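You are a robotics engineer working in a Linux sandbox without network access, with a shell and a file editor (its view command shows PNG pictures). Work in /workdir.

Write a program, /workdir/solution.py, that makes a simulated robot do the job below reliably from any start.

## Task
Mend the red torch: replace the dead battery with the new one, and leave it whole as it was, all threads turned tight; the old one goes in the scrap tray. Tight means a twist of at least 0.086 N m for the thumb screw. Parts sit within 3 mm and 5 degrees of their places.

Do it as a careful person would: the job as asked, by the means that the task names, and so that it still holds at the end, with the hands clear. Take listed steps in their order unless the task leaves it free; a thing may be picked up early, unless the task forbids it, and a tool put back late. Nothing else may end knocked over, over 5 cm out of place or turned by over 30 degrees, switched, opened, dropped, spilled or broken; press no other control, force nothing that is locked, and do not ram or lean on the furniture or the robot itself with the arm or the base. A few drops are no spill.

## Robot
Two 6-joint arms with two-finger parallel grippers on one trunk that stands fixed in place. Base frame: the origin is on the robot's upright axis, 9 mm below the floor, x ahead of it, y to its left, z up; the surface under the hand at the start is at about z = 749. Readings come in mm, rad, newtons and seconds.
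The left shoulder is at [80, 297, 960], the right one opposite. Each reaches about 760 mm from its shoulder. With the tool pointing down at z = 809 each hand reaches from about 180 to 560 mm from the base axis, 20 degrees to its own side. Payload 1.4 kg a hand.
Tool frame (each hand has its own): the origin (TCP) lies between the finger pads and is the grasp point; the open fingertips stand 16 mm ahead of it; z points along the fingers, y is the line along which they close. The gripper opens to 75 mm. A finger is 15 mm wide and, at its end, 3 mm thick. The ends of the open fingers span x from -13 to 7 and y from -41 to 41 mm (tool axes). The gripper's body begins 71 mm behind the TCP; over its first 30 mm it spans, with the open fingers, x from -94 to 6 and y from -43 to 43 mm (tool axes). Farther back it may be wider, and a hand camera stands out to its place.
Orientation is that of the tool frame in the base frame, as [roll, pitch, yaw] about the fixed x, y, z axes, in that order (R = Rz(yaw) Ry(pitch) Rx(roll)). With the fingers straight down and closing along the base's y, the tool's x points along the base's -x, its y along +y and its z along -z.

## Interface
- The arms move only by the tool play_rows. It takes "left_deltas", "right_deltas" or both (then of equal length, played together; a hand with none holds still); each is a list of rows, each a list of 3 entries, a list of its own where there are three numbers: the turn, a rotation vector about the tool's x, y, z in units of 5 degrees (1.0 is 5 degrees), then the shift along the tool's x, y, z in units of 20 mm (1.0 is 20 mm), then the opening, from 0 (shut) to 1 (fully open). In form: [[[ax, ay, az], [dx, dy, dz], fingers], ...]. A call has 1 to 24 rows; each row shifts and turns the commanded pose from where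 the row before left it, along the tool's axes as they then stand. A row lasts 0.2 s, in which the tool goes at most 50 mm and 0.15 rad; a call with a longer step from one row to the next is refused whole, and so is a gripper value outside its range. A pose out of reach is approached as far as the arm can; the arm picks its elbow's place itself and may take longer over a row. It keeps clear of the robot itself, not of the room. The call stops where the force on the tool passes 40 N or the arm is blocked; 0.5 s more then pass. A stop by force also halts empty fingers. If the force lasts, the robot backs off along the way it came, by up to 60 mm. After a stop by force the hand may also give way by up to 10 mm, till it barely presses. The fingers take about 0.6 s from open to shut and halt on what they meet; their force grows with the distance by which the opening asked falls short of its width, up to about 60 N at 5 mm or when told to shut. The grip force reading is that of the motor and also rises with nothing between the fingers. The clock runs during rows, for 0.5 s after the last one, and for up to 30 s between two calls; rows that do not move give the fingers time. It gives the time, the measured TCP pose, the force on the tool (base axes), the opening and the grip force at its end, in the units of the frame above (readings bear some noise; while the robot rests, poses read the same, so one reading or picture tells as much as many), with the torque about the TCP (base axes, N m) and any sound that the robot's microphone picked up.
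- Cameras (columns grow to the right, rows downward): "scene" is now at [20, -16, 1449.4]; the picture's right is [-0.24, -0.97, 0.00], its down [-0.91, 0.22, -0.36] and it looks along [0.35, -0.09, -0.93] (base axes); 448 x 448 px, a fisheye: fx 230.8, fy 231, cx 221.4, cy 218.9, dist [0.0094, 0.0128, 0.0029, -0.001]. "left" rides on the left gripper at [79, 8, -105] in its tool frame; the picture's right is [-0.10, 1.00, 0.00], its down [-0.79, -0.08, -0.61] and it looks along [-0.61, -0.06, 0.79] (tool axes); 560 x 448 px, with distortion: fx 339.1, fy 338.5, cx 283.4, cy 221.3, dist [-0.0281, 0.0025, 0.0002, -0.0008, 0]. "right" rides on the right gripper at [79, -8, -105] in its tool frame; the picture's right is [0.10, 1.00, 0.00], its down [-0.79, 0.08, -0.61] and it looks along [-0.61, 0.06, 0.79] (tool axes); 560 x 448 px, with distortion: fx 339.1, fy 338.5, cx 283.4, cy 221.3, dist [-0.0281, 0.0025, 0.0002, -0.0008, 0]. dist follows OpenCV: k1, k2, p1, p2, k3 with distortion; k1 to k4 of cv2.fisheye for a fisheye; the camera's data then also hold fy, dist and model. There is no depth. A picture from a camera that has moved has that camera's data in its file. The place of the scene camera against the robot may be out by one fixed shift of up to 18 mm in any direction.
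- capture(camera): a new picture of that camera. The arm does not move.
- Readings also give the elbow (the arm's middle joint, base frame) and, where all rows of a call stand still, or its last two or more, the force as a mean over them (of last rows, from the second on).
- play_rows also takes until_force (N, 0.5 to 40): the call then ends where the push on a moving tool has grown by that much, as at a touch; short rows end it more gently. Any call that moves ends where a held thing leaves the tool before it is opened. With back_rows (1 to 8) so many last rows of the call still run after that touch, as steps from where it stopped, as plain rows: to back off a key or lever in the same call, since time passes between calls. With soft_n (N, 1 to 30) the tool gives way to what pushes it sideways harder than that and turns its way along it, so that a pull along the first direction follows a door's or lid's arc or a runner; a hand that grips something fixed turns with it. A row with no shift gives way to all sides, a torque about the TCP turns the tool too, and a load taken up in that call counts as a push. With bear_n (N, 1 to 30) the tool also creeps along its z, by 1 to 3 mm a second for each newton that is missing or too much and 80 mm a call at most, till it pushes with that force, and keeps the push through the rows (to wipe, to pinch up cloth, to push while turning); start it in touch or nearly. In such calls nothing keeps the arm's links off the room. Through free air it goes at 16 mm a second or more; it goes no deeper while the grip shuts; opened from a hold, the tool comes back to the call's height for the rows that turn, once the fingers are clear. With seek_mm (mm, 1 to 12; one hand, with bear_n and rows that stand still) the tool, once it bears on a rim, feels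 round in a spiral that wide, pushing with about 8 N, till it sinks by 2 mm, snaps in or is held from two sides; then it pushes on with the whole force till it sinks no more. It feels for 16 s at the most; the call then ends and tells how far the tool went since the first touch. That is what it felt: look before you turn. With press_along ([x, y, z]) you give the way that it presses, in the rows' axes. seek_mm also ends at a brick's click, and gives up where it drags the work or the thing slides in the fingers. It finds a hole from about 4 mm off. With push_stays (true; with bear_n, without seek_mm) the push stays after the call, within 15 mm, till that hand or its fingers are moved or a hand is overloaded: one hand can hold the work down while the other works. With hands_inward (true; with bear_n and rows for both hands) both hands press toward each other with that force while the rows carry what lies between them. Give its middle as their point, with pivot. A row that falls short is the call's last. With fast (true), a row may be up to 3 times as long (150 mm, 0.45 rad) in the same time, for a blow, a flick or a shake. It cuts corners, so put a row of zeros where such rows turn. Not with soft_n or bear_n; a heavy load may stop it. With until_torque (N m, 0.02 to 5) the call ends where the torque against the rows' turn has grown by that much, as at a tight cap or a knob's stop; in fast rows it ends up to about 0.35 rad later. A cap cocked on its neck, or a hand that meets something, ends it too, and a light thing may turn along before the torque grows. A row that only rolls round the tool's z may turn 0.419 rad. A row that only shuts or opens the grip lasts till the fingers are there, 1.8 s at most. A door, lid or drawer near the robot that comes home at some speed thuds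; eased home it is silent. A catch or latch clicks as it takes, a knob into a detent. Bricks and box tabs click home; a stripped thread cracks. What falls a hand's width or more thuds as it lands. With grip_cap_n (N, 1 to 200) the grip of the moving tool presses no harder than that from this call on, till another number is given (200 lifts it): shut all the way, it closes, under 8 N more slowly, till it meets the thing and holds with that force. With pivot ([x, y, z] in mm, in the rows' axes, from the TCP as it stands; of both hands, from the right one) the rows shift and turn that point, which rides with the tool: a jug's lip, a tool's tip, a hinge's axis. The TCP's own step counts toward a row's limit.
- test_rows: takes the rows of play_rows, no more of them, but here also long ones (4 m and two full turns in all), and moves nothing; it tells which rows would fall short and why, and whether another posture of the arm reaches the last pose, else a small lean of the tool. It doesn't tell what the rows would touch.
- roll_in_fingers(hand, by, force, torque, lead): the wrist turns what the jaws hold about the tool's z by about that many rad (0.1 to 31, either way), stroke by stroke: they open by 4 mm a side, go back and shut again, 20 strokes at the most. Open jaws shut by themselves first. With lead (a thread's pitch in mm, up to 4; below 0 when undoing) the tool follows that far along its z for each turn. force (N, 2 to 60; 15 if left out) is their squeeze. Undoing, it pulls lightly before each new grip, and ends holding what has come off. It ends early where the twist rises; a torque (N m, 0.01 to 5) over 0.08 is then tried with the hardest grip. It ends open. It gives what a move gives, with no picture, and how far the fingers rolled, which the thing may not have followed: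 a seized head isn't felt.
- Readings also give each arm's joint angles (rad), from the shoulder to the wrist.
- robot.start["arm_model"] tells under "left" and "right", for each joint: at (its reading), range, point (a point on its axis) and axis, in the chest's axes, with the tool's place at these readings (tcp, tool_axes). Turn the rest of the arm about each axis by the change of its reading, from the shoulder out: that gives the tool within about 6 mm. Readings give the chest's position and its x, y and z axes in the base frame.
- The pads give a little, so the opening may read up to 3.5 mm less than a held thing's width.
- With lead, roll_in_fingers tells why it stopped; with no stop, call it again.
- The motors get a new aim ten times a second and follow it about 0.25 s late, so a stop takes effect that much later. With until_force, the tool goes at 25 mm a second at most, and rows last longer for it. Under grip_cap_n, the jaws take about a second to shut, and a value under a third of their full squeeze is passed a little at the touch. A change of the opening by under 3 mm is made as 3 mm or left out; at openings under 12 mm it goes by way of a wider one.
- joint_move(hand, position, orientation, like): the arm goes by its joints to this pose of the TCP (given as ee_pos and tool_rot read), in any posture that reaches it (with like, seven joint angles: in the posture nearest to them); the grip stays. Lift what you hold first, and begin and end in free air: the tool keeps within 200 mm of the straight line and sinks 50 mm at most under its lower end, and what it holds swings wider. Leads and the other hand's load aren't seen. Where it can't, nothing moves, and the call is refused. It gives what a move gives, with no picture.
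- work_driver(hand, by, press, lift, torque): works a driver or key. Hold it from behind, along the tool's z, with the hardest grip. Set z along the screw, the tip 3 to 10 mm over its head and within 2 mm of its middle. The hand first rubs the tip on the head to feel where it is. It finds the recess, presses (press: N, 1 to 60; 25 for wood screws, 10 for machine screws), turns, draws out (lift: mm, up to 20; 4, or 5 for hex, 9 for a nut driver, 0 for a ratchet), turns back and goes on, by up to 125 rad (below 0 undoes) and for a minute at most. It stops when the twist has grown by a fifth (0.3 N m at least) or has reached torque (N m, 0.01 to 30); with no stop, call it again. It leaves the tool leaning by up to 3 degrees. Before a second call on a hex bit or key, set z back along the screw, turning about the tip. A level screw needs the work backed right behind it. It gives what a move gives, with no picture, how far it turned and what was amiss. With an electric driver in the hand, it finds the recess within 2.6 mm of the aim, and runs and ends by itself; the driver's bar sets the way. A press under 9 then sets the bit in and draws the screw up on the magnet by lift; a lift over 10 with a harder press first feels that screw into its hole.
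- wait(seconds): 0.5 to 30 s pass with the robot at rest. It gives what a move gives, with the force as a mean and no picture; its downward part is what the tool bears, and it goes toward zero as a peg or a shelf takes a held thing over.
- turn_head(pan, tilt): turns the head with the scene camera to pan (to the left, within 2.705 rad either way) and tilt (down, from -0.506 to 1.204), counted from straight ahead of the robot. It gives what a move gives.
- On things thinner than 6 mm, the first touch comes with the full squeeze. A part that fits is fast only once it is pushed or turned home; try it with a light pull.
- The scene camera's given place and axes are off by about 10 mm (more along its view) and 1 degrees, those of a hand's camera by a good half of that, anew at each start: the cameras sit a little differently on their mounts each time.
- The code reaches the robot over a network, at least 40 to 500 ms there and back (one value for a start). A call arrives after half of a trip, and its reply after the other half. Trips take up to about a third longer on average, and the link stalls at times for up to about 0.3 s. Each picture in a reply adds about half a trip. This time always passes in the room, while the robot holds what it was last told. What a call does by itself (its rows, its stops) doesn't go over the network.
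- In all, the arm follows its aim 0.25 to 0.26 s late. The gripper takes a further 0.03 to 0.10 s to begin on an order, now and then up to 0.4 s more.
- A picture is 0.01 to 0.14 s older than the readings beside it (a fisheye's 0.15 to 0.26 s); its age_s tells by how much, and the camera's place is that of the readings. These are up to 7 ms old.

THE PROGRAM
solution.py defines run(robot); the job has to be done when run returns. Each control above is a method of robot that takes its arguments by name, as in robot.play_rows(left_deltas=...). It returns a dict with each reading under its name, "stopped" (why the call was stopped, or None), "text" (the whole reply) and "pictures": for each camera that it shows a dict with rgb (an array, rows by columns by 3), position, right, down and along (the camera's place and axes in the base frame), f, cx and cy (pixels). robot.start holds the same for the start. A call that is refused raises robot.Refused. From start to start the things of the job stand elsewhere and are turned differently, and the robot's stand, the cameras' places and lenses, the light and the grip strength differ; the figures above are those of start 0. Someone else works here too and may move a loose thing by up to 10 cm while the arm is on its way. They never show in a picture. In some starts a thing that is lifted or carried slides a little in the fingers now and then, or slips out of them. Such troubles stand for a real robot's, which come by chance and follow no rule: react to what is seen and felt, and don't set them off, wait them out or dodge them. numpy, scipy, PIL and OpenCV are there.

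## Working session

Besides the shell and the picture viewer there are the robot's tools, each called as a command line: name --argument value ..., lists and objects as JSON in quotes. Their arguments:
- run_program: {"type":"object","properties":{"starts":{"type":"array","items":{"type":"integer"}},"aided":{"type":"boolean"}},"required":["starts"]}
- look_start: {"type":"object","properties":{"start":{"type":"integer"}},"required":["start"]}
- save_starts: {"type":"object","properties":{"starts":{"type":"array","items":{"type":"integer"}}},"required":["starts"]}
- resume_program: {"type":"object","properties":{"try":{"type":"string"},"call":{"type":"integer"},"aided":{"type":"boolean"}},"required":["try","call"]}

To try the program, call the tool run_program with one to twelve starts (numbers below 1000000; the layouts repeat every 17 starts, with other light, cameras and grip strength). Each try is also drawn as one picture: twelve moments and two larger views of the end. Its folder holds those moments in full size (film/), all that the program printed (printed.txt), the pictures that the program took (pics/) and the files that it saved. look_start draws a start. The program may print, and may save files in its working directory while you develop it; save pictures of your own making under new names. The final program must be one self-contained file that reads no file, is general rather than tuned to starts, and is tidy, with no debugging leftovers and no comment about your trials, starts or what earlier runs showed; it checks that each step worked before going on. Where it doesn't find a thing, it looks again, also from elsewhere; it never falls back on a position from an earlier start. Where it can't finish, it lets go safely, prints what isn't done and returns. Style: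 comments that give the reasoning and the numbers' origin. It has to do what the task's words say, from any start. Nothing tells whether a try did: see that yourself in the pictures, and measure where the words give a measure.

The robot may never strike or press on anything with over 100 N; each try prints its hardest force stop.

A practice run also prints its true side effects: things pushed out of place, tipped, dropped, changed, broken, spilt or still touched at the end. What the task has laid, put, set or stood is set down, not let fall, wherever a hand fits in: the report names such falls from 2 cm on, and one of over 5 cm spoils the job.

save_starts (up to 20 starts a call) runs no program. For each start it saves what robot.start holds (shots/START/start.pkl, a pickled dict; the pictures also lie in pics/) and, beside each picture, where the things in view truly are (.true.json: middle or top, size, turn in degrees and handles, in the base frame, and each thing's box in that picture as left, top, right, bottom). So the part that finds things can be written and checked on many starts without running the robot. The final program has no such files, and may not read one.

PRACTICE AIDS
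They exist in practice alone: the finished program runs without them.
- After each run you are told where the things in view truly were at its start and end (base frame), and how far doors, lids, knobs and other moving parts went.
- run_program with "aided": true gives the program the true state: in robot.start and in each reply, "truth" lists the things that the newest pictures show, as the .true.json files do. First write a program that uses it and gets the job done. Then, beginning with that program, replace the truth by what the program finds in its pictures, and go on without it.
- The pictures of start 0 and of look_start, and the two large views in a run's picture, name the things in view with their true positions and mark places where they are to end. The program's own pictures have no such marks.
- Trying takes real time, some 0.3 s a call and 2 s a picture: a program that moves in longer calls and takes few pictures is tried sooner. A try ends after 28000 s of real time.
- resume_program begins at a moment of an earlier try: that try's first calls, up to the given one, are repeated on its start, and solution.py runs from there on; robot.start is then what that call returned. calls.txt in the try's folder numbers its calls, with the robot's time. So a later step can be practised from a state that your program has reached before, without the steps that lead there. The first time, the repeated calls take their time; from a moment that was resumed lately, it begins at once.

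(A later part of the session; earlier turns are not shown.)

```bash
cd /workdir && cat src/10_geometry.py src/15_kinematics.py src/20_shapes.py src/25_models.py
```

```text
import functools
import itertools

import cv2
import numpy as np
from scipy.spatial import ConvexHull
from scipy.spatial.transform import Rotation

# ---------------------------------------------------------------------------------------------
# Poses are 4 x 4 matrices, lengths are mm, angles are degrees unless a name says otherwise.
# ---------------------------------------------------------------------------------------------

DEG = np.pi / 180
UP = np.array([0.0, 0.0, 1.0])


def shift(x=0.0, y=0.0, z=0.0):
    T = np.eye(4)
    T[:3, 3] = x, y, z
    return T


def turn(axis, degrees):
    i, j = {"x": (1, 2), "y": (2, 0), "z": (0, 1)}[axis]
    T = np.eye(4)
    T[i, i] = T[j, j] = np.cos(degrees * DEG)
    T[j, i] = np.sin(degrees * DEG)
    T[i, j] = -T[j, i]
    return T


def inv(T):
    out = np.eye(4)
    out[:3, :3] = T[:3, :3].T
    out[:3, 3] = -T[:3, :3].T @ T[:3, 3]
    return out


def from_vector(v):
    """The pose of six numbers: a shift in mm and a rotation vector in degrees."""
    T = shift(*v[:3])
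    T[:3, :3] = cv2.Rodrigues(np.asarray(v[3:6], float) * DEG)[0]
    return T


def to_vector(T):
    return np.r_[T[:3, 3], Rotation.from_matrix(T[:3, :3]).as_rotvec() / DEG]


def apply(T, points):
    return np.asarray(points, float) @ T[:3, :3].T + T[:3, 3]


def yaw_of(T):
    return np.arctan2(T[1, 0], T[0, 0]) / DEG


def lean_of(T):
    return np.arccos(np.clip(T[2, 2], -1, 1)) / DEG


def wrap(degrees):
    return (degrees + 180) % 360 - 180


def norm(v):
    return np.linalg.norm(v, axis=-1)


def unit(v):
    return v / (norm(v)[..., None] + 1e-12)


def ramp(v, zero, one):
    return np.clip((v - zero) / (one - zero), 0, 1)
# ---------------------------------------------------------------------------------------------
# Arm kinematics. Link lengths and joint ranges are those of robot.start["arm_model"].
# ---------------------------------------------------------------------------------------------

SIDE = {"left": 1, "right": -1}
WRIST = np.array([-44.0, 0.0, -166.33])  # where the last two axes meet, in the tool frame
UPPER_ARM, FOREARM, FOREARM_BEND = 264.0, np.hypot(245, 60), np.arctan2(60, 245) / DEG
# The elbow's lower limit is where the arm is straight.
JOINT_LOW = np.array([-148, -88, FOREARM_BEND, -88, 2, -118])
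JOINT_HIGH = np.array([173, 118, 175, 88, 178, 118])
FULL_OPENING = 75.0


def shoulder(hand):
    return np.array([60.0, 300.0 * SIDE[hand], 960.0])


def pointing(yaw, pitch=0.0, roll=0.0):
    """The tool pointing down, its camera looking toward 'yaw', the fingers swung that way by 'pitch'."""
    return turn("z", yaw) @ turn("y", -pitch) @ turn("x", roll) @ turn("y", 180)


def forward(hand, q):
    """The tool pose at joint angles q, and a point on each joint's axis and its direction."""
    s = SIDE[hand]
    chain = ((shoulder(hand), "z", -s, 0), ((20, 0, 0), "y", 1, 0), ((0, 0, UPPER_ARM), "y", 1, 90),
             ((245, 0, 60), "y", 1, 90), ((0, 0, -74), "x", s, 90), ((0, 0, 0), "z", s, 0))
    T, points, axes = np.eye(4), [], []
    for (link, axis, sign, zero), angle in zip(chain, q):
        T = T @ shift(*link) @ turn(axis, sign * (angle - zero))
        points.append(T[:3, 3])
        axes.append(sign * T[:3, "xyz".index(axis)])
    return T @ shift(*WRIST) @ turn("y", 180), np.array(points), np.array(axes)


def inverse(hand, T):
    """Joint angles for a tool pose. Out of reach, the elbow's angle lies below its limit."""
    s = SIDE[hand]
    wrist = apply(T, WRIST) - shoulder(hand)
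    azimuth = np.arctan2(wrist[1], wrist[0]) / DEG
    R = turn("z", -azimuth) @ T @ turn("y", 180)
    pitch = np.arctan2(R[0, 2], R[2, 2])
    swing, roll = -np.arcsin(np.clip(R[1, 2], -1, 1)), np.arctan2(R[1, 0], R[1, 1])
    out, up = norm(wrist[:2]) - 20 + 74 * np.sin(pitch), wrist[2] + 74 * np.cos(pitch)
    c = (out ** 2 + up ** 2 - UPPER_ARM ** 2 - FOREARM ** 2) / (2 * UPPER_ARM * FOREARM)
    bend = np.arccos(np.clip(c, -1, 1))
    q1 = (np.arctan2(out, up) - np.arctan2(FOREARM * np.sin(bend), UPPER_ARM + FOREARM * np.cos(bend))) / DEG
    q2 = bend / DEG + FOREARM_BEND
    return np.array([-s * azimuth, q1, q2 - 100 * max(c - 1, 0), pitch / DEG + 180 - q1 - q2,
                     90 + s * swing / DEG, s * roll / DEG])


def joint_room(hand, T):
    """Degrees left to the nearest joint limit. Near full stretch the elbow turns a long way for
    each mm, so there it counts less."""
    q = inverse(hand, T)
    low = q - JOINT_LOW
    low[2] = (low[2] - 14) / 2
    return min(low.min(), (JOINT_HIGH - q).min())
# ---------------------------------------------------------------------------------------------
# Shapes: every thing is a union of coloured convex solids, so its outline can be predicted
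# for any camera and fitted to the edges of a picture.
# ---------------------------------------------------------------------------------------------

ANY, RED, DARK, PALE, METAL, YELLOW, WOOD, SHADE, UNSURE = range(9)


class Solid:
    """The convex hull of some points. 'outline' and 'creases' weigh its two kinds of edge in a
    fit; with both at 0 it only hides what lies behind it."""

    def __init__(self, points, colour, outline=1.0, creases=0.0):
        self.points = np.asarray(points, float)
        self.colour, self.outline, self.creases = colour, outline, creases


def box(xs, ys, zs, *style):
    return Solid(list(itertools.product(xs, ys, zs)), *style)


def ring(radius, corners=24):
    a = (np.arange(corners) + 0.5) * 2 * np.pi / corners
    # The corners stand out a little, so that the polygon straddles the circle.
    return radius * (1 + (np.pi / corners) ** 2 / 3) * np.c_[np.cos(a), np.sin(a)]


def post(x, y, radius, zs, *style, corners=24):
    return Solid([(x + u, y + v, z) for z in zs for u, v in ring(radius, corners)], *style)


def prism(outline, zs, *style):
    return Solid([(x, y, z) for z in zs for x, y in outline], *style)


class Shape:
    def __init__(self, solids):
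        self.solids = solids
        self.points = np.vstack([s.points for s in solids])
        planes, edges, self.first = [], [], []
        point_count = 0
        for k, solid in enumerate(solids):
            hull = ConvexHull(solid.points)
            # The hull comes in triangles; those in one plane make one face.
            equations = hull.equations * [1, 1, 1, 0.01]
            same = norm(equations[:, None] - equations[None]) < 1e-4
            kept, face = np.unique(same.argmax(1), return_inverse=True)
            face = face + len(planes)
            self.first.append(len(planes))
            planes.extend(hull.equations[kept])
            for a, (corners, neighbours) in enumerate(zip(hull.simplices, hull.neighbors)):
                for c, b in enumerate(neighbours):
                    if face[a] < face[b]:
                        edges.append((*(np.delete(corners, c) + point_count), face[a], face[b], k))
            point_count += len(solid.points)
        self.planes, self.edges = np.array(planes), np.array(edges)
        self.first.append(len(planes))
        self.colour, self.outline, self.creases = (
            np.array([getattr(s, key) for s in solids]) for key in ("colour", "outline", "creases"))
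        self.middle = np.array([(s.points.min(0) + s.points.max(0)) / 2 for s in solids])
        self.radius = np.array([norm(s.points - m).max() for s, m in zip(solids, self.middle)])

    def cast(self, origin, rays):
        """Distance, colour and face normal where each unit ray first meets the shape."""
        distance = np.full(len(rays), np.inf)
        colour = np.full(len(rays), ANY)
        normal = np.zeros((len(rays), 3))
        to_middle = self.middle - origin
        near = norm(to_middle) ** 2 - (rays @ to_middle.T) ** 2 < self.radius ** 2
        for k in np.flatnonzero(near.any(0)):
            which = np.flatnonzero(near[:, k])
            planes = self.planes[self.first[k]:self.first[k + 1]]
            slope = rays[which] @ planes[:, :3].T + 1e-12
            t = -(planes[:, :3] @ origin + planes[:, 3]) / slope
            entries = np.where(slope < 0, t, -np.inf)
            enter, leave = entries.max(1), np.where(slope > 0, t, np.inf).min(1)
            hit = (enter < leave) & (enter > 0) & (enter < distance[which])
            distance[which[hit]], colour[which[hit]] = enter[hit], self.colour[k]
            normal[which[hit]] = planes[entries[hit].argmax(1), :3]
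        return distance, colour, normal


def cast(scene, rays):
    """Shape.cast for a list of (shape, its pose in the camera frame)."""
    distance = np.full(len(rays), np.inf)
    colour = np.full(len(rays), ANY)
    normal = np.zeros((len(rays), 3))
    for shape, T in scene:
        d, c, n = shape.cast(inv(T)[:3, 3], rays @ T[:3, :3])
        nearer = d < distance
        distance[nearer], colour[nearer], normal[nearer] = d[nearer], c[nearer], n[nearer] @ T[:3, :3].T
    return distance, colour, normal
# ---------------------------------------------------------------------------------------------
# The gripper and the things of the job. Dimensions were measured from many-view pictures.
# ---------------------------------------------------------------------------------------------

BOTH = np.array([-1.0, 1.0])
TIP = 16.0  # the fingertips stand this far ahead of the TCP


def camera_mount(hand):
    """The stated place of a hand camera in its tool frame."""
    s = SIDE[hand]
    right, along = unit(np.array([-0.0978 * s, 0.9952, 0])), unit(np.array([-0.6091, -0.0598 * s, 0.7908]))
    T = shift(79.26, 7.03, -103.7) if hand == "left" else shift(79.62, -7.62, -104.95)
    T[:3, :3] = Rotation.from_matrix(np.c_[right, np.cross(along, right), along]).as_matrix()
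    return T


def finger(with_rack):
    """One finger, its pad at y = 0 and its back toward +y. One of the two carries a rack on
    the camera's side."""
    kink = [(5.8, 0.33, -9.4), (-33.2, 0.9, -16.1), (-33.2, 5.9, -16.1), (6.87, 7.03, -12.4)]
    tip = [(x, y + t, z) for x, y, z in ((5.8, 0, 16), (-4.95, 0, 16), (-15.3, -0.2, 4)) for t in (0, 2.78)]
    back = [(6.7, 22.73, -50.1), (4.7, 24.43, -60.7)] if with_rack else [(6.8, 24.62, -54.3), (6.9, 24.54, -62.4)]
    out = [Solid(tip + kink, DARK), Solid(kink + back + [(5.8, 1, -61), (-75, 3.5, -63), (-75, 23.5, -63)], DARK)]
    if with_rack:
        out += [box((1.57, 7.95), (-33, 22), (-64.82, -72), DARK), box((-20, 9), (-36.5, 26), (-66, -80), UNSURE, 0)]
    return out


@functools.lru_cache(maxsize=None)
def gripper(hand, opening, with_edges):
    solids = [box((-94, 0.18), 42.6 * BOTH, (-71.03, -110), DARK)]
    for s in (1, -1):
        solids += [Solid((f.points + [0, opening / 2 + 0.41, 0]) * [1, s, 1], f.colour, f.outline)
                   for f in finger(s == SIDE[hand])]
    if not with_edges:
        solids = [Solid(f.points + 0.5 * np.sign(f.points - f.points.mean(0)), UNSURE, 0) for f in solids]
    return Shape(solids)


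# The torch's frame lies in the plane where its two halves meet, on its axis and half way along
# it: x toward the lens, y toward the handle, z up.
SPLIT = 40.0  # the height of that plane over the table


def arch(x, half_width, height, corner):
    a = np.linspace(0, np.pi / 2, 7)
    return [(x, s * (half_width - corner + corner * np.cos(t)), height - corner + corner * np.sin(t))
            for s in BOTH for t in a] + [(x, s * half_width, 0) for s in BOTH]


def half_case():
    arches = [arch(-114, 27.96, 27.7, 11.7), arch(49.4, 27.96, 27.7, 11.7), arch(66.3, 31.3, 31.3, 31.3),
              arch(101, 38.7, 38.7, 38.7), arch(114, 38.6, 38.6, 38.6)]
    handle = ([(-100.5, 24), (-88, 24), (-86.1, 56), (-88.1, 67.5), (-98.2, 62.5)],
              [(-88.1, 56), (18.2, 56), (18.2, 67.5), (-88.1, 67.5)],
              [(33.5, 24), (49, 24), (24.2, 64.5), (18.2, 67.5), (14, 56)])
    return ([Solid(a + b, RED) for a, b in zip(arches, arches[1:])]
            + [prism(outline, (0, 8.95), RED) for outline in handle])


COVER = Shape(half_case() + [box((-32.27, 24.28), 15.23 * BOTH, (26.7, 27.8), PALE)]
              + [box(-36 + s * np.array([26.5, 29]), (56, 68), (0, 13), RED, 0) for s in BOTH])
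BODY = Shape([Solid(s.points * [1, 1, -1], RED) for s in half_case()] + [box((16, 36), (-30, -20), (-12, -3), UNSURE, 0)])
CRADLE = Shape([box((-125.9, 44), 40.7 * BOTH, (-40, -24.1), WOOD, 1, 1), box((-125.9, -114.4), 29.5 * BOTH, (-24.1, -11.1), WOOD, 1, 1)]
               + [box(xs, (29.5 * s, 40.7 * s), (-24.1, -11.1), WOOD, 1, 1) for s in BOTH for xs in ((-125.9, -83.8), (5.9, 44))])
SCREW = Shape([post(0, 0, 8.85, (36, 45), METAL, 1, 0.5), post(0, 0, 2, (0, 36), METAL, corners=12)])
CLIP = Shape([box(25.85 * BOTH, 8.85 * BOTH, (0, 21), DARK, 1, 0.5)])
BATTERY = Shape([box((-45.4, 33.1), 22.2 * BOTH, (0, 28.2), YELLOW, 1, 1), box((33.1, 45.5), 22.2 * BOTH, (0, 28.2), DARK)])
BLOCK = Shape([box(39.85 * BOTH, 14.86 * BOTH, (0, 29.3), WOOD, 1, 1)] + [post(25 * s, 0, 2.55, (28, 29.4), SHADE, 2, corners=16) for s in BOTH])
```

```bash
cd /workdir && cat src/30_pictures.py src/40_belief.py
```

```text
# ---------------------------------------------------------------------------------------------
# Pictures and their edges
# ---------------------------------------------------------------------------------------------

class Picture:
    """One picture with its lens, and for each pixel how well it fits each model colour."""

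    def __init__(self, data):
        self.focal = np.array([data["f"], data.get("fy", data["f"])])
        self.centre = np.array([data["cx"], data["cy"]])
        self.dist = np.asarray(data["dist"], float)
        self.fisheye = data["model"] == "fisheye"
        self.stated = shift(*data["position"])
        self.stated[:3, :3] = Rotation.from_matrix(
            np.c_[data["right"], data["down"], data["along"]]).as_matrix()
        rgb = np.asarray(data["rgb"], np.float32)
        self.size = np.array(rgb.shape[1::-1])
        if not self.fisheye:
            # The neutral grey gripper always fills the middle of the bottom rows.
            grey = np.median(rgb[-10:, 200:360].reshape(-1, 3), axis=0) + 4
            rgb = rgb * np.clip(grey.mean() / grey, 0.75, 1.35)
        self.rgb = cv2.GaussianBlur(rgb.astype(np.float32), (0, 0), 0.6)
        self.fits = self.colour_fits(self.rgb)

    @staticmethod
    def colour_fits(rgb):
        """Chroma is judged apart from brightness, since the arms shade the work. Typical
        (redness, yellowness): red case (0.55, 0), wood (0.14, 0.14), battery (0.07, 0.35)."""
        r, g, b = np.moveaxis(rgb, -1, 0)
        total = r + g + b + 30
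        redness, yellowness = (r - g) / total, (g - b) / total
        neutral = ramp(redness, 0.3, 0.12) * ramp(yellowness, 0.15, 0.07)
        fits = np.ones((UNSURE + 1,) + r.shape, np.float32)
        fits[RED] = ramp(redness - np.maximum(yellowness, 0), 0.1, 0.28)
        fits[DARK] = neutral * ramp(total, 480, 300)
        fits[PALE] = ramp(redness, 0.25, 0.1) * ramp(yellowness, 0.25, 0.12) * ramp(total, 170, 320)
        fits[METAL] = ramp(redness, 0.4, 0.15) * ramp(yellowness, 0.14, 0.07)
        fits[YELLOW] = ramp(yellowness - 0.5 * np.abs(redness), 0.11, 0.19)
        fits[WOOD] = (ramp(yellowness, 0.04, 0.09) * ramp(redness, 0.03, 0.08)
                      * (1 - fits[RED]) * (1 - fits[YELLOW]))
        return fits

    def project(self, X):
        xy = X[..., :2] / np.maximum(X[..., 2:], 1e-3)
        r2 = (xy ** 2).sum(-1, keepdims=True) + 1e-12
        k = self.dist
        if self.fisheye:
            a = np.arctan(np.sqrt(r2))
            xy = xy * a * np.polyval([*k[::-1], 1], a * a) / np.sqrt(r2)
        else:
            r2 = np.minimum(r2, 3)  # the polynomial only holds inside the picture
            tangential = np.array([k[3], k[2]])
            xy = (xy * (np.polyval([k[4], k[1], k[0], 1], r2) + 2 * (np.clip(xy, -2, 2) @ tangential)[..., None])
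                  + r2 * tangential)
        return xy * self.focal + self.centre

    def rays(self, pixels):
        xy = ((np.asarray(pixels, float) - self.centre) / self.focal).reshape(-1, 1, 2)
        undistort = cv2.fisheye.undistortPoints if self.fisheye else cv2.undistortPoints
        xy = undistort(xy, np.eye(3), self.dist)[:, 0] if len(xy) else np.zeros((0, 2))
        return unit(np.c_[xy, np.ones(len(xy))])

    def shows(self, pixels, margin=4):
        return ((pixels > margin) & (pixels < self.size - 1 - margin)).all(-1)

    def sample(self, pixels):
        return cv2.remap(self.rgb, pixels.astype(np.float32), None, cv2.INTER_LINEAR,
                         borderMode=cv2.BORDER_REPLICATE)


def edge_fit(inner, outer, rgb_in, rgb_out, fit_in, fit_out, inner_outside):
    """How well two colours on either side of an edge agree with the model's, from 0 to 1."""
    light_in, light_out = rgb_in.max(-1) + 8, rgb_out.max(-1) + 8
    contrast = ramp(norm(rgb_in - rgb_out) / (light_in + light_out), 0.02, 0.22)
    darker = np.isin(inner, (DARK, SHADE)).astype(int) - np.isin(outer, (DARK, SHADE))
    polarity = np.where(darker == 0, 1, ramp(darker * np.log(light_out / light_in), -0.1, 0.15))
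    # Against an unknown background a strong colour must at least end at the edge.
    ends = np.where((outer == ANY) & np.isin(inner, (RED, YELLOW, WOOD)), 1 - 0.9 * inner_outside, 1)
    return contrast * polarity * ends * (0.05 + 0.95 * fit_in) * (0.15 + 0.85 * fit_out)


class Edges:
    """Points along the edges of one shape that a picture should show, and the picture's edges
    near each of them. 'scene' holds all that may hide them, the shape itself included."""

    SIDE = 2.5  # px from an edge to where its blur has died out

    def __init__(self, picture, shape, T, scene, spacing=4.0):
        self.picture = picture
        i, j, face_a, face_b, solid = shape.edges.T
        facing = shape.planes[:, :3] @ inv(T)[:3, 3] + shape.planes[:, 3] > 0
        sharp = (shape.planes[face_a, :3] * shape.planes[face_b, :3]).sum(1) < 0.75
        weight = np.where(facing[face_a] != facing[face_b], shape.outline[solid],
                          shape.creases[solid] * (facing[face_a] & sharp))
        corners = apply(T, shape.points)
        weight = weight * (corners[i, 2] > 15) * (corners[j, 2] > 15)
        length = np.minimum(norm(picture.project(corners[i]) - picture.project(corners[j])), 900)
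        ends = np.cumsum(length * (weight > 0))
        along = np.arange(spacing / 2, ends[-1], spacing)
        e = np.searchsorted(ends, along)
        share = ((ends[e] - along) / length[e])[:, None]
        points = shape.points[i[e]] * share + shape.points[j[e]] * (1 - share)
        X = apply(T, points)
        pixels = picture.project(X)
        tangent = unit(picture.project(X + 0.1 * unit(corners[j[e]] - corners[i[e]])) - pixels)
        across = np.c_[-tangent[:, 1], tangent[:, 0]]
        outward = (shape.planes[face_a[e], :3] + shape.planes[face_b[e], :3]) @ T[:3, :3].T
        across *= np.where(((picture.project(X + 0.1 * outward) - pixels) * across).sum(1) < 0, -1, 1)[:, None]
        keep = np.flatnonzero(picture.shows(pixels))

        # Four rays across each edge tell whether it is hidden and what lies on its two sides.
        steps = np.array([-self.SIDE, -0.3, 0.3, self.SIDE])[:, None, None]
        rays = picture.rays((pixels[keep] + steps * across[keep]).reshape(-1, 2))
        distance, colour, normal = (a.reshape(4, len(keep), *a.shape[1:]) for a in cast(scene, rays))
        own = norm(X[keep])
        same_face = (normal[1] * normal[2]).sum(1) > 0.75
        slack = 1 + 0.002 * own / (np.abs((normal[1:3] * unit(X[keep])).sum(-1)) + 0.01)
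        good = ((distance[1:3] > own - slack).all(0) & (colour[1] == shape.colour[solid[e[keep]]])
                & (colour[0] == colour[1]) & (colour[2] == colour[3]) & (colour[2] != UNSURE)
                & ~((colour[1] == colour[2]) & same_face & (distance[2] < own + 6)))
        keep = keep[good]
        self.inner, self.outer = colour[1, good], colour[2, good]
        self.points, self.pixels, self.across = points[keep], pixels[keep], across[keep]
        # Between two faces of one colour an edge shows only by its shading.
        self.weight = weight[e[keep]] * np.where(self.inner == self.outer, 0.4, 1)
        self.source = i[e[keep]], j[e[keep]], share[keep]  #DEV

    def __len__(self):
        return len(self.points)

    def match(self, poses):
        """The mean agreement of the picture with these edges at each of many poses."""
        picture, out = self.picture, []
        for part in np.array_split(poses, 1 + len(poses) * len(self) // 200000):
            pixels = picture.project(self.points @ part[:, :3, :3].transpose(0, 2, 1) + part[:, None, :3, 3])
            (u0, v0), (u1, v1) = (
                np.moveaxis(np.clip(np.rint(pixels + s * self.across), 0, picture.size - 1).astype(int), -1, 0)
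                for s in (-self.SIDE, self.SIDE))
            fit = edge_fit(self.inner, self.outer, picture.rgb[v0, u0], picture.rgb[v1, u1],
                           picture.fits[self.inner, v0, u0], picture.fits[self.outer, v1, u1],
                           picture.fits[self.inner, v1, u1])
            out.append(fit @ self.weight / (self.weight.sum() + 1e-9))
        return np.concatenate(out)

    def search(self, reach):
        """Keeps the best four picture edges within 'reach' px of each point."""
        self.offsets = self.scores = np.zeros((len(self), 4))
        if not len(self):
            return self
        steps = np.arange(-reach - 3, reach + 3.1, 0.5)
        line = self.pixels[:, None] + steps[:, None] * self.across[:, None]
        tangent = (self.across[:, ::-1] * [1, -1])[:, None]
        rgb = sum(self.picture.sample(line + t * tangent) for t in (-1.2, 0, 1.2)) / 3
        slope = np.zeros(rgb.shape[:2])
        slope[:, 2:-2] = norm(rgb[:, 4:] - rgb[:, :-4])
        fits, rows = Picture.colour_fits(rgb), np.arange(len(self))
        inner, outer = fits[self.inner, rows], fits[self.outer, rows]
        before, here, after = slope[:, 4:-6], slope[:, 5:-5], slope[:, 6:-4]
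        score = edge_fit(self.inner[:, None], self.outer[:, None], rgb[:, :-10], rgb[:, 10:],
                         inner[:, :-10], outer[:, 10:], inner[:, 10:])
        # A real edge has most of its step within 2 px; a shadow's or a highlight's is softer.
        score *= ramp(here / (norm(rgb[:, 10:] - rgb[:, :-10]) + 1e-6), 0.38, 0.5)
        score *= (here > before) & (here >= after)
        peak = steps[5:-5] + 0.25 * np.clip((after - before) / (2 * here - before - after + 1e-9), -1, 1)
        best = np.argsort(-score * (1 - 0.5 * np.abs(steps[5:-5]) / reach), axis=1)[:, :4]
        self.offsets, self.scores = peak[rows[:, None], best], score[rows[:, None], best]
        return self

    def residuals(self, T, width):
        """For the shape at T: each point's distance in px from its likeliest picture edge, how
        far that edge is trusted, and how the distance changes with T @ from_vector(v)."""
        X = apply(T, self.points)
        pixels = self.picture.project(X)
        misses = ((pixels - self.pixels) * self.across).sum(1)[:, None] - self.offsets
        trust = self.scores / (1 + (misses / width) ** 2) ** 2
        rows, best = np.arange(len(self)), trust.argmax(1)
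        gradient = np.stack([((self.picture.project(X + 0.01 * axis) - pixels) * self.across).sum(1) * 100
                             for axis in T[:3, :3].T], axis=1)
        return misses[rows, best], trust[rows, best], np.c_[gradient, np.cross(self.points, gradient) * DEG]

    def agreement(self, T):
        """The share of the points that have a fitting picture edge within 1.2 px."""
        miss, trust, _ = self.residuals(T, 2.0)
        return float(self.weight @ ((np.abs(miss) < 1.2) & (trust > 0.12)) / (self.weight.sum() + 1e-9))
# ---------------------------------------------------------------------------------------------
# What the robot believes: one Kalman filter over its own errors and the poses of the things
# ---------------------------------------------------------------------------------------------

def adjoint(T):
    """Carries a small motion (mm, degrees) from the frame T to the frame that T is given in."""
    A = np.zeros((6, 6))
    A[:3, :3] = A[3:, 3:] = T[:3, :3]
    A[:3, 3:] = np.cross(T[:3, 3], T[:3, :3].T).T * DEG
    return A


def spread(mm, degrees):
    return np.r_[np.broadcast_to(mm, 3), np.broadcast_to(degrees, 3)].astype(float)


class Belief:
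    """A tree of frames with one joint covariance. A hand's frame hangs on its arm, whose true
    joint angles are the read ones plus an offset and a sag under the hand's weight. Every
    picture therefore also calibrates the arm that took it."""

    PLAY = spread(0.6, 0.18)  # what that arm model leaves over: backlash and reading noise
    MODEL_ERROR = np.diag(spread(0.15, 0.15) ** 2)  # no number of edge points tells a pose better

    def __init__(self):
        self.value, self.parent, self.index, self.shape = {}, {}, {}, {}
        self.cov = np.zeros((0, 0))
        self.read, self.opening = {}, {}
        for hand in SIDE:
            self.put(hand + " base", np.eye(4), spread(6, 0.3))
            self.put(hand + " offsets", np.zeros(6), [0.7, 0.7, 1.2, 2, 2, 2.5])
            self.put(hand + " sag", np.array([0, 0, 0.1, 0.6, 0.6, 0]), [0, 0.1, 0.15, 0.4, 0.4, 0])
            self.put(hand, np.eye(4), self.PLAY)
            self.put(hand + " camera", camera_mount(hand), spread([3.5, 3.5, 6], 0.35), hand)

    def put(self, name, value, sigma, parent=None):
        """Forgets all about a frame and starts it anew."""
        if name not in self.index:
            self.index[name] = slice(len(self.cov), len(self.cov) + 6)
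            self.cov = np.pad(self.cov, (0, 6))
        self.value[name], self.parent[name] = value, parent
        self.cov[self.index[name]] = self.cov[:, self.index[name]] = 0
        self.loosen(name, sigma)

    def loosen(self, name, sigma):
        i = self.index[name]
        self.cov[i, i] += np.diag(np.square(sigma) + 1e-6)

    def attach(self, name, parent, sigma):
        self.put(name, self.pose(name, parent), sigma, parent)

    def take_reading(self, hand, T, opening):
        step = to_vector(inv(self.read.get(hand, T)) @ T)
        way = norm(step[:3]) + 3 * norm(step[3:])
        if way > 0.05:
            # The play found at one place holds less the farther the hand goes from there.
            kept, i = 0.85 * np.exp(-way / 120), self.index[hand]
            self.value[hand] = from_vector(kept * to_vector(self.value[hand]))
            self.cov[i] *= kept
            self.cov[:, i] *= kept
            self.loosen(hand, self.PLAY * np.sqrt(1 - kept ** 2))
        self.read[hand], self.opening[hand] = T, opening

    def arm(self, hand, read):
        """Where the tool is when its pose reads so, before play, and the Jacobian of that."""
        q = inverse(hand, read)
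        nominal, points, axes = forward(hand, q)
        # The hand's weight, some 13 N, acts about 35 mm below the wrist.
        moment = (np.cross(apply(read, WRIST + [0, 0, 35]) - points, -0.013 * UP) * axes).sum(1)
        T, points, axes = forward(hand, q + self.value[hand + " offsets"] + self.value[hand + " sag"] * moment)
        base, J = self.locate(hand + " base")
        twists = adjoint(base) @ np.c_[np.cross(points, axes) * DEG, axes].T
        J[:, self.index[hand + " offsets"]] = twists
        J[:, self.index[hand + " sag"]] = twists * moment
        return base @ T @ inv(nominal) @ read, J

    def locate(self, name):
        """A frame's pose in the base frame, and how it moves there with the filter's state."""
        if name is None:
            return np.eye(4), np.zeros((6, len(self.cov)))
        T, J = self.arm(name, self.read[name]) if name in SIDE else self.locate(self.parent[name])
        T = T @ self.value[name]
        J[:, self.index[name]] = adjoint(T)
        return T, J

    def pose(self, name, frame=None):
        return inv(self.locate(frame)[0]) @ self.locate(name)[0]

    def relative(self, name, frame):
        """The pose in another frame, and its Jacobian in the thing's own axes."""
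        (T, J), (F, JF) = self.locate(name), self.locate(frame)
        return inv(F) @ T, adjoint(inv(T)) @ (J - JF)

    def sigma(self, name, frame):
        J = self.relative(name, frame)[1]
        return np.sqrt(np.diag(J @ self.cov @ J.T))

    def reading_for(self, hand, T):
        """The pose to command so that the tool truly gets to T."""
        read = T
        for _ in range(3):
            read = read @ inv(self.arm(hand, read)[0] @ self.value[hand]) @ T
        return read

    def scene(self, camera, without=()):
        view = inv(self.pose(camera))
        out = [(shape, view @ self.pose(name)) for name, shape in self.shape.items() if name not in without]
        for hand in SIDE:
            if hand not in without:
                out.append((gripper(hand, round(self.opening[hand]), False), view @ self.pose(hand)))
        return out

    def fit(self, picture, names, enough=0.45, shapes=None):
        """Fits the named things to a picture. Returns the share of their edges that it shows,
        and learns from it only if that is enough."""
        shapes = shapes or [self.shape[name] for name in names]
        poses, jacobians = zip(*(self.relative(name, picture.camera) for name in names))
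        others = self.scene(picture.camera, names)
        # Only the things' poses before the camera matter here: they are searched in whitened
        # coordinates z, and the rest of the state follows by its correlation with them.
        J = np.vstack(jacobians)
        root = np.linalg.cholesky(J @ self.cov @ J.T + 1e-6 * np.eye(len(J)))
        roots = np.split(root, len(names))

        def placed(z):
            return [T @ from_vector(L @ z) for T, L in zip(poses, roots)]

        def edges(z, spacing):
            own = list(zip(shapes, placed(z)))
            return [Edges(picture, shape, T, own + others, spacing) for shape, T in own]

        z = np.zeros(len(J))
        found = edges(z, 4.0)
        count = sum(map(len, found))
        if count < 8:
            return 0.0
        z = self.coarse_search(edges(z, max(2.0, count / 50)), poses, roots)
        for reach, widths in ((7, (5, 3, 2, 1.5)), (4, (1.5, 1, 1))):
            found = [e.search(reach) for e in edges(z, 4.0 if count > 150 else 2.5)]
            for width in widths:
                information, pull = np.eye(len(z)), z.copy()
                for e, T, L in zip(found, placed(z), roots):
                    miss, trust, slope = e.residuals(T, width)
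                    weighted = slope.T * trust * e.weight
                    soften = np.linalg.inv(np.eye(6) + weighted @ slope @ self.MODEL_ERROR)
                    information += L.T @ soften @ weighted @ slope @ L
                    pull += L.T @ soften @ weighted @ miss
                z = z - np.linalg.solve(information, pull)
        weights = [e.weight.sum() + 1e-9 for e in found]
        share = float(np.average([e.agreement(T) for e, T in zip(found, placed(z))], weights=weights))
        dev_fit(self, picture, names, found, placed(z), root @ z, z, share, enough)  #DEV
        if share >= enough:
            gain = np.linalg.solve(root, J @ self.cov).T
            self.cov = self.cov - gain @ (np.eye(len(z)) - np.linalg.inv(information)) @ gain.T
            self.cov = (self.cov + self.cov.T) / 2
            self.correct(gain @ z)
            # A large correction is not quite linear: a second step lands on the fitted poses.
            rest = [to_vector(inv(self.pose(name, picture.camera)) @ T) for name, T in zip(names, placed(z))]
            self.correct(gain @ np.linalg.solve(root.T @ root + 0.01 * np.eye(len(z)), root.T @ np.concatenate(rest)))
        return share

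    def correct(self, step):
        for name, i in self.index.items():
            old = self.value[name]
            self.value[name] = old + step[i] if old.ndim == 1 else old @ from_vector(step[i])

    @staticmethod
    def coarse_search(found, poses, roots):
        """Tries poses drawn from the prior, then ever closer round the best of them."""
        size = roots[0].shape[1]
        blur = max(np.percentile(norm(e.search(1).residuals(T, 1)[2] @ L), 80)
                   for e, T, L in zip(found, poses, roots) if len(e))
        if blur < 2:
            return np.zeros(size)
        random, best, step = np.random.default_rng(0), np.zeros((1, size)), 1.2
        total = sum(e.weight.sum() for e in found)
        draws = int(np.clip(30 * blur ** 2, 400, 4000))
        while step * blur > 0.8:
            tries = np.vstack([best, best[np.arange(draws) % len(best)] + step * random.normal(size=(draws, size))])
            score = -0.003 * norm(tries) ** 2
            for e, T, L in zip(found, poses, roots):
                moves = np.tile(np.eye(4), (len(tries), 1, 1))
                moves[:, :3, 3] = tries @ L[:3].T
                moves[:, :3, :3] = Rotation.from_rotvec(tries @ L[3:].T * DEG).as_matrix()
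                score = score + e.match(T @ moves) * e.weight.sum() / total
            best, step, draws = tries[np.argsort(-score)[:12]], step * 0.55, 500
        return best[0]
```

```bash
cd /workdir && cat src/50_arms.py dev/hooks.py dev/build.py dev/x0.py; cat dev/x.py | tail -80
```

```text
# ---------------------------------------------------------------------------------------------
# Moving the arms
# ---------------------------------------------------------------------------------------------

class Trouble(Exception):
    """A step did not work out."""


def between(A, B, share):
    """A pose on the straight way from A to B."""
    T = A @ from_vector(np.r_[0, 0, 0, to_vector(inv(A) @ B)[3:] * share])
    T[:3, 3] += (B[:3, 3] - A[:3, 3]) * share
    return T


def raised(T, height):
    return shift(0, 0, height) @ T


class Arm:
    """One arm. Poses handed to it are true ones; it commands what has to be read there."""

    def __init__(self, rig, hand):
        self.rig, self.hand, self.belief = rig, hand, rig.belief
        self.command = self.read  # rows count from the last commanded pose
        self.jaws = FULL_OPENING

    @property
    def read(self):
        return self.belief.read[self.hand]

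    @property
    def pose(self):
        return self.belief.pose(self.hand)

    @property
    def opening(self):
        return self.belief.opening[self.hand]

    @property
    def force(self):
        return np.array(self.rig.readings[self.hand + "_wrist_force"])

    def room(self, *poses):
        return min(joint_room(self.hand, self.belief.reading_for(self.hand, T)) for T in poses)

    def play(self, steps, **options):
        """Plays rows through a list of (commanded pose, opening), and returns the last reply."""
        mm, degrees = (140, 25) if options.get("fast") else (48, 8.5)  # just under a row's limits
        starts = [self.command] + [T for T, _ in steps]
        steps = [(P, jaws) for start, (T, jaws) in zip(starts, steps) for P in self.line(T, mm, degrees, start)]
        for first in range(0, len(steps), 24):
            rows = []
            for T, jaws in steps[first:first + 24]:
                v = to_vector(inv(self.command) @ T).round(5)
                rows.append([(v[3:] / 5).tolist(), (v[:3] / 20).tolist(), float(jaws) / FULL_OPENING])
                self.command, self.jaws = T, jaws
            reply = self.rig.call("play_rows", **{self.hand + "_deltas": rows}, **options)
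            if reply["stopped"]:
                break
        return reply

    def line(self, goal, mm=30.0, degrees=7.0, start=None):
        """Commanded poses along the straight way to the commanded pose 'goal'."""
        start = self.command if start is None else start
        v = to_vector(inv(start) @ goal)
        n = int(max(norm(v[:3]) / mm, norm(v[3:]) / degrees)) + 1
        return [between(start, goal, (k + 1) / n) for k in range(n)]

    def move(self, T, mm=30.0, jaws=None, **options):
        jaws = self.jaws if jaws is None else jaws
        return self.play([(P, jaws) for P in self.line(self.belief.reading_for(self.hand, T), mm)], **options)

    def swing(self, T, jaws=None):
        """To T with all joints turning evenly, which stays within their ranges."""
        a, b = inverse(self.hand, self.command), inverse(self.hand, self.belief.reading_for(self.hand, T))
        way = [forward(self.hand, a + (b - a) * s)[0] for s in np.linspace(0, 1, 21)]
        steps = np.array([to_vector(inv(A) @ B) for A, B in zip(way, way[1:])])
        n = int(20 * max(norm(steps[:, :3]).max() / 35, norm(steps[:, 3:]).max() / 7.5)) + 1
        jaws = self.jaws if jaws is None else jaws
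        return self.play([(forward(self.hand, a + (b - a) * (k + 1) / n)[0], jaws) for k in range(n)])

    def settle(self, T, within=0.5, tries=5):
        """The soft joints stop short of their command, so it is shifted by what is missing."""
        for _ in range(tries):
            miss = to_vector(inv(self.pose) @ T)
            if norm(miss[:3]) < within and norm(miss[3:]) < 0.7:
                break
            self.play([(P, self.jaws) for P in self.line(self.command @ from_vector(miss))])

    def grip(self, jaws, force=None):
        options = {} if force is None else {"grip_cap_n": force}
        return self.play([(self.command, jaws)] * 2, **options)

    def look(self):
        return self.rig.picture(self.hand)


class Rig:
    """The robot with its latest readings and its belief."""

    def __init__(self, robot):
        self.robot, self.readings, self.belief = robot, {}, Belief()
        self.note(robot.start)
        self.left, self.right = Arm(self, "left"), Arm(self, "right")

    def note(self, reply):
        self.readings.update(reply)
        for hand in SIDE:
            T = shift(*self.readings[hand + "_ee_pos"])
            T[:3, :3] = Rotation.from_euler("xyz", self.readings[hand + "_tool_rot"]).as_matrix()
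            self.belief.take_reading(hand, T, self.readings[hand + "_opening"])

    def call(self, control, **arguments):
        reply = getattr(self.robot, control)(**arguments)
        self.note(reply)
        dev_call(self, control, arguments, reply)  #DEV
        return reply

    def picture(self, camera):
        picture = Picture(self.call("capture", camera=camera)["pictures"][camera])
        picture.camera = camera + " camera"
        return picture
# development hooks
import pickle, os, base64, zlib, traceback, time
np.set_printoptions(precision=2, suppress=True, linewidth=200)
class DEV:
    log=[]; n=0; verbose=True; truth={}; fits=[]; snaps={}; raw=None; draw=True; out='.'; t0=time.time()
def dev_truth(reply):
    for t in reply.get('truth') or []:
        if 'centre' in t: DEV.truth[t['name']]=t
def dev_state(b):
    return pickle.dumps(dict(value=b.value,parent=b.parent,index=b.index,cov=b.cov.astype('f8'),read=b.read,opening=b.opening,
        shape={n:[k for k,v in globals().items() if v is s][0] for n,s in b.shape.items()}))
def dev_restore(b,blob):
    d=pickle.loads(blob);d['shape']={n:globals()[k] for n,k in d['shape'].items()};b.__dict__.update(d)
def dev_call(rig,control,k,o):
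    DEV.n+=1;dev_truth(o);o=dict(o);o['n']=DEV.n
    if control=='capture':
        DEV.raw=o['pictures'][k['camera']]['rgb'];DEV.rawn=DEV.n;o['belief']=zlib.compress(dev_state(rig.belief));DEV.im=None
    DEV.log.append((control,k,o))
    if control=='capture' or not DEV.verbose: return
    hs=[h for h in SIDE if h+'_deltas' in k or k.get('hand')==h] or ['left']
    for h in hs:
        a=getattr(rig,h);b=rig.belief;F='table' if 'table' in b.value else None;T=b.pose(h,F);R=b.pose(F)[:3,:3];r=rig.readings
        e=Rotation.from_matrix((T@turn('y',180))[:3,:3]).as_euler('ZYX',degrees=True)*[1,-1,1]
        f=lambda v,d=1:' '.join(f'{x:.{d}f}' for x in v)
        extra={a:b for a,b in o.items() if not a.startswith(('left','right','chest','head','clock','text','pictures','truth')) and b is not None and a!='n'}
        opt=' '.join(f'{a}={b}' for a,b in k.items() if not a.endswith('deltas') and a!='hand')
        print(f"{DEV.n} t{r['clock']:.0f}/{time.time()-DEV.t0:.0f} {h[0].upper()}{len(k.get(h+'_deltas',[])) or control} {opt} p[{f(T[:3,3])}] r[{f(e)}] lag[{f(R.T@(a.read[:3,3]-a.command[:3,3]))}] F[{f(R.T@a.force,0)}] M[{f(R.T@r[h+'_moment'],2)}] o{r[h+'_opening']} g{r[h+'_grip_force']}",extra or '')
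def dev_fit(b,pic,names,found,poses,d,z,share,enough):
    if DEV.verbose: print(f"   fit {pic.camera[0]} {share:.2f}{'' if share>=enough else ' NO'} z{norm(z):.1f}",'; '.join(f"{n} {e.agreement(T):.2f}/{len(e)} {np.round(x,1)}" for n,e,T,x in zip(names,found,poses,d.reshape(-1,6))))
    if not DEV.draw: return
    s=2
    if not hasattr(pic,'im'): pic.im=cv2.resize(np.clip(255*(np.maximum(pic.rgb[...,::-1],0)/255.)**.8,0,255).astype(np.uint8),None,fx=s,fy=s,interpolation=cv2.INTER_CUBIC);pic.n=DEV.n
    for E,T in zip(found,poses):
        if not len(E): continue
        r,t,_=E.residuals(T,2.);u=(pic.project(apply(T,E.points))+.5)*s-.5
        for a,m,c in zip(u,r,t):
            cv2.circle(pic.im,tuple(np.rint(a*16).astype(int)),16,(255,0,255) if share<enough else (0,255,0) if abs(m)<.6 and c>.12 else (0,255,255) if abs(m)<1.2 and c>.12 else (255,128,0),-1,cv2.LINE_AA,4)
    cv2.imwrite(f'{DEV.out}/fit_{pic.n:04d}.jpg',pic.im if pic.fisheye else pic.im[::-1,::-1])
def dev_save():
    pickle.dump(DEV.log,open('log.pkl','wb'));pickle.dump(DEV.snaps,open('snaps.pkl','wb'))
def dev_snap(rig,tag='',extra=None):
    DEV.snaps[DEV.n]=zlib.compress(pickle.dumps((dev_state(rig.belief),{h:{k:v for k,v in getattr(rig,h).__dict__.items() if k not in('rig','belief')} for h in SIDE},rig.readings|{'pictures':{}},extra)))
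    print('== SNAP',DEV.n,tag)
def dev_resume(rig):
    if not RESUME: return None
    st,arms,readings,extra=pickle.loads(zlib.decompress(base64.b64decode(RESUME[1])));DEV.n=RESUME[0]
    dev_restore(rig.belief,st)
    for h in SIDE: getattr(rig,h).__dict__.update(arms[h])
    return extra
def dev_show(rig,*names):
    b=rig.belief
    for n in names: print('   ',n,'in',b.parent[n],to_vector(b.value[n]) if b.value[n].ndim==2 else b.value[n],'+-',np.sqrt(np.diag(b.cov))[b.index[n]])
def dev_true(rig):
    for t in rig.readings.get('truth',[]):
        if 'centre' in t and not t['name'].startswith(('brown','leaf','scrap')):
            T=inv(DEV.torch)@shift(*t['centre']);print('    true',t['name'],T[:3,3].round(1),t.get('size'),'yaw',round(wrap(t.get('yaw',0)-yaw_of(DEV.torch))),'tilt',t.get('tilt'),np.array(t.get('foot_top_z',[0,0]))-DEV.torch[2,3])
"""build.py final | build.py script.py [run call]"""
import sys,glob,pickle,base64,re
parts=[open(f).read().rstrip('\n')+'\n' for f in sorted(glob.glob('/workdir/src/*.py'))]
s='\n\n'.join(parts)
if sys.argv[1]=='final':
    s=''.join(l for l in s.splitlines(True) if not l.rstrip().endswith('#DEV'))
else:
    s+='\n'+open('/workdir/dev/hooks.py').read()
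    r=None
    if len(sys.argv)>2:
        d=glob.glob(f'/workdir/runs/{sys.argv[2]}*')[0];n=int(sys.argv[3]);r=(n,base64.b64encode(pickle.load(open(d+'/snaps.pkl','rb'))[n]).decode())
    s+=f'RESUME={r!r}\n'+open(sys.argv[1]).read()
open('/workdir/solution.py','w').write(s)
compile(s,'solution.py','exec')
def viewpose(arm,target,yaw,pitch,dist,up=0.25,roll=0):
    T=pointing(yaw,pitch,roll);C=T@camera_mount(arm.hand)
    return shift(*(target-apply(C,unit(np.array([0,-up,1]))*dist)))@T
def setup(rig):
    b=rig.belief;t=DEV.truth['case cover']
    T=shift(*t['centre'][:2],t['foot_top_z'][0])@turn('z',t['yaw'])@shift(0,-14.5,-40)
    b.put('table',T,spread(3,[.05,.05,1]))
    def add(n,s,T,sig,par): b.put(n,T,sig,par);b.shape[n]=s
    add('cradle',CRADLE,shift(0,0,40),spread(0.01,0.01),'table')
    add('body',BODY,shift(0,0,40),spread([.7,.7,.1],[.2,.1,.4]),'table')
    add('cover',COVER,np.eye(4),spread(.1,.1),'body')
    add('clip',CLIP,shift(-36,62,-8),spread(.3,.3),'body')
    add('screw0',SCREW,shift(-102,0,-4.9),spread(.2,.1),'body');add('screw1',SCREW,shift(40,0,-4.9),spread(.2,.1),'body')
    add('block',BLOCK,shift(-209,95,0),spread([5,5,.1],[0,0,3]),'table')
    DEV.torch=T
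    for h in SIDE:
        pic=Picture(rig.robot.start['pictures'][h]);pic.camera=h+' camera'
        b.fit(pic,[h],shapes=[gripper(h,b.opening[h],True)])
def run(robot):
    rig=Rig(robot);dev_truth(robot.start);DEV.log.append(('start',{},dict(robot.start)))
    try:
        if RESUME: DEV.torch=dev_resume(rig)
        else: setup(rig)
        main(rig,rig.belief,rig.left,rig.right)
    finally: dev_snap(rig,'end',DEV.torch);dev_save()
def viewpose(arm,target,yaw,pitch,dist,up=0.25,roll=0):
    T=pointing(yaw,pitch,roll);C=T@camera_mount(arm.hand)
    return shift(*(target-apply(C,unit(np.array([0,-up,1]))*dist)))@T
def setup(rig):
    b=rig.belief;t=DEV.truth['case cover']
    T=shift(*t['centre'][:2],t['foot_top_z'][0])@turn('z',t['yaw'])@shift(0,-14.5,-40)
    b.put('table',T,spread(3,[.05,.05,1]))
    def add(n,s,T,sig,par): b.put(n,T,sig,par);b.shape[n]=s
    add('cradle',CRADLE,shift(0,0,40),spread(0.01,0.01),'table')
    add('body',BODY,shift(0,0,40),spread([.7,.7,.1],[.2,.1,.4]),'table')
    add('cover',COVER,np.eye(4),spread(.1,.1),'body')
    add('clip',CLIP,shift(-36,62,-8),spread(.3,.3),'body')
    add('screw0',SCREW,shift(-102,0,-4.9),spread(.2,.1),'body');add('screw1',SCREW,shift(40,0,-4.9),spread(.2,.1),'body')
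    add('block',BLOCK,shift(-209,95,0),spread([5,5,.1],[0,0,3]),'table')
    DEV.torch=T
    for h in SIDE:
        pic=Picture(rig.robot.start['pictures'][h]);pic.camera=h+' camera'
        b.fit(pic,[h],shapes=[gripper(h,b.opening[h],True)])
def run(robot):
    rig=Rig(robot);dev_truth(robot.start);DEV.log.append(('start',{},dict(robot.start)))
    try:
        if RESUME: DEV.torch=dev_resume(rig)
        else: setup(rig)
        main(rig,rig.belief,rig.left,rig.right)
    finally: dev_snap(rig,'end',DEV.torch);dev_save()
def see(rig,b,L,s):
    b.loosen('body',spread([2,1,.1],[.5,.1,.5]));b.loosen(s,spread([.1,.1,1.5],[.2,.2,0]))
    DEV.verbose=False;pic=L.look();sh=b.fit(pic,['cover','body','cradle','clip',s]);DEV.verbose=True
    print('   seen',round(sh,2),to_vector(b.value['body']),to_vector(b.value[s]),[(t['centre'],t['yaw'],t['tilt']) for t in rig.readings['truth'] if t['name']=='thumb screw'][:1])
def main(rig,b,L,R):
    s='screw0'
    G=lambda a,z=0,p=0: b.pose('body')@shift(*b.value[s][:3,3])@shift(0,0,z+41)@pointing(a,p)@shift(1,0,-(TIP-4))
    a0,a1=-55,135
    for i in range(14):
        p=0 if i<6 else 15
        n=(16,12,9)[i%3]
        L.play([(b.reading_for('left',G(a,1,p)),30) for a in np.linspace(a1,a0,n+1)[1:]],fast=True)
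        if i%2==0: see(rig,b,L,s)
        L.play([(L.command,0)]+[(b.reading_for('left',G(a,(a-a0)/360*.7,p)),0) for a in np.linspace(a0,a1,n+1)[1:]],fast=True)
        L.play([(L.command,30)])
        dev_snap(rig,'',DEV.torch)
    see(rig,b,L,s)
```

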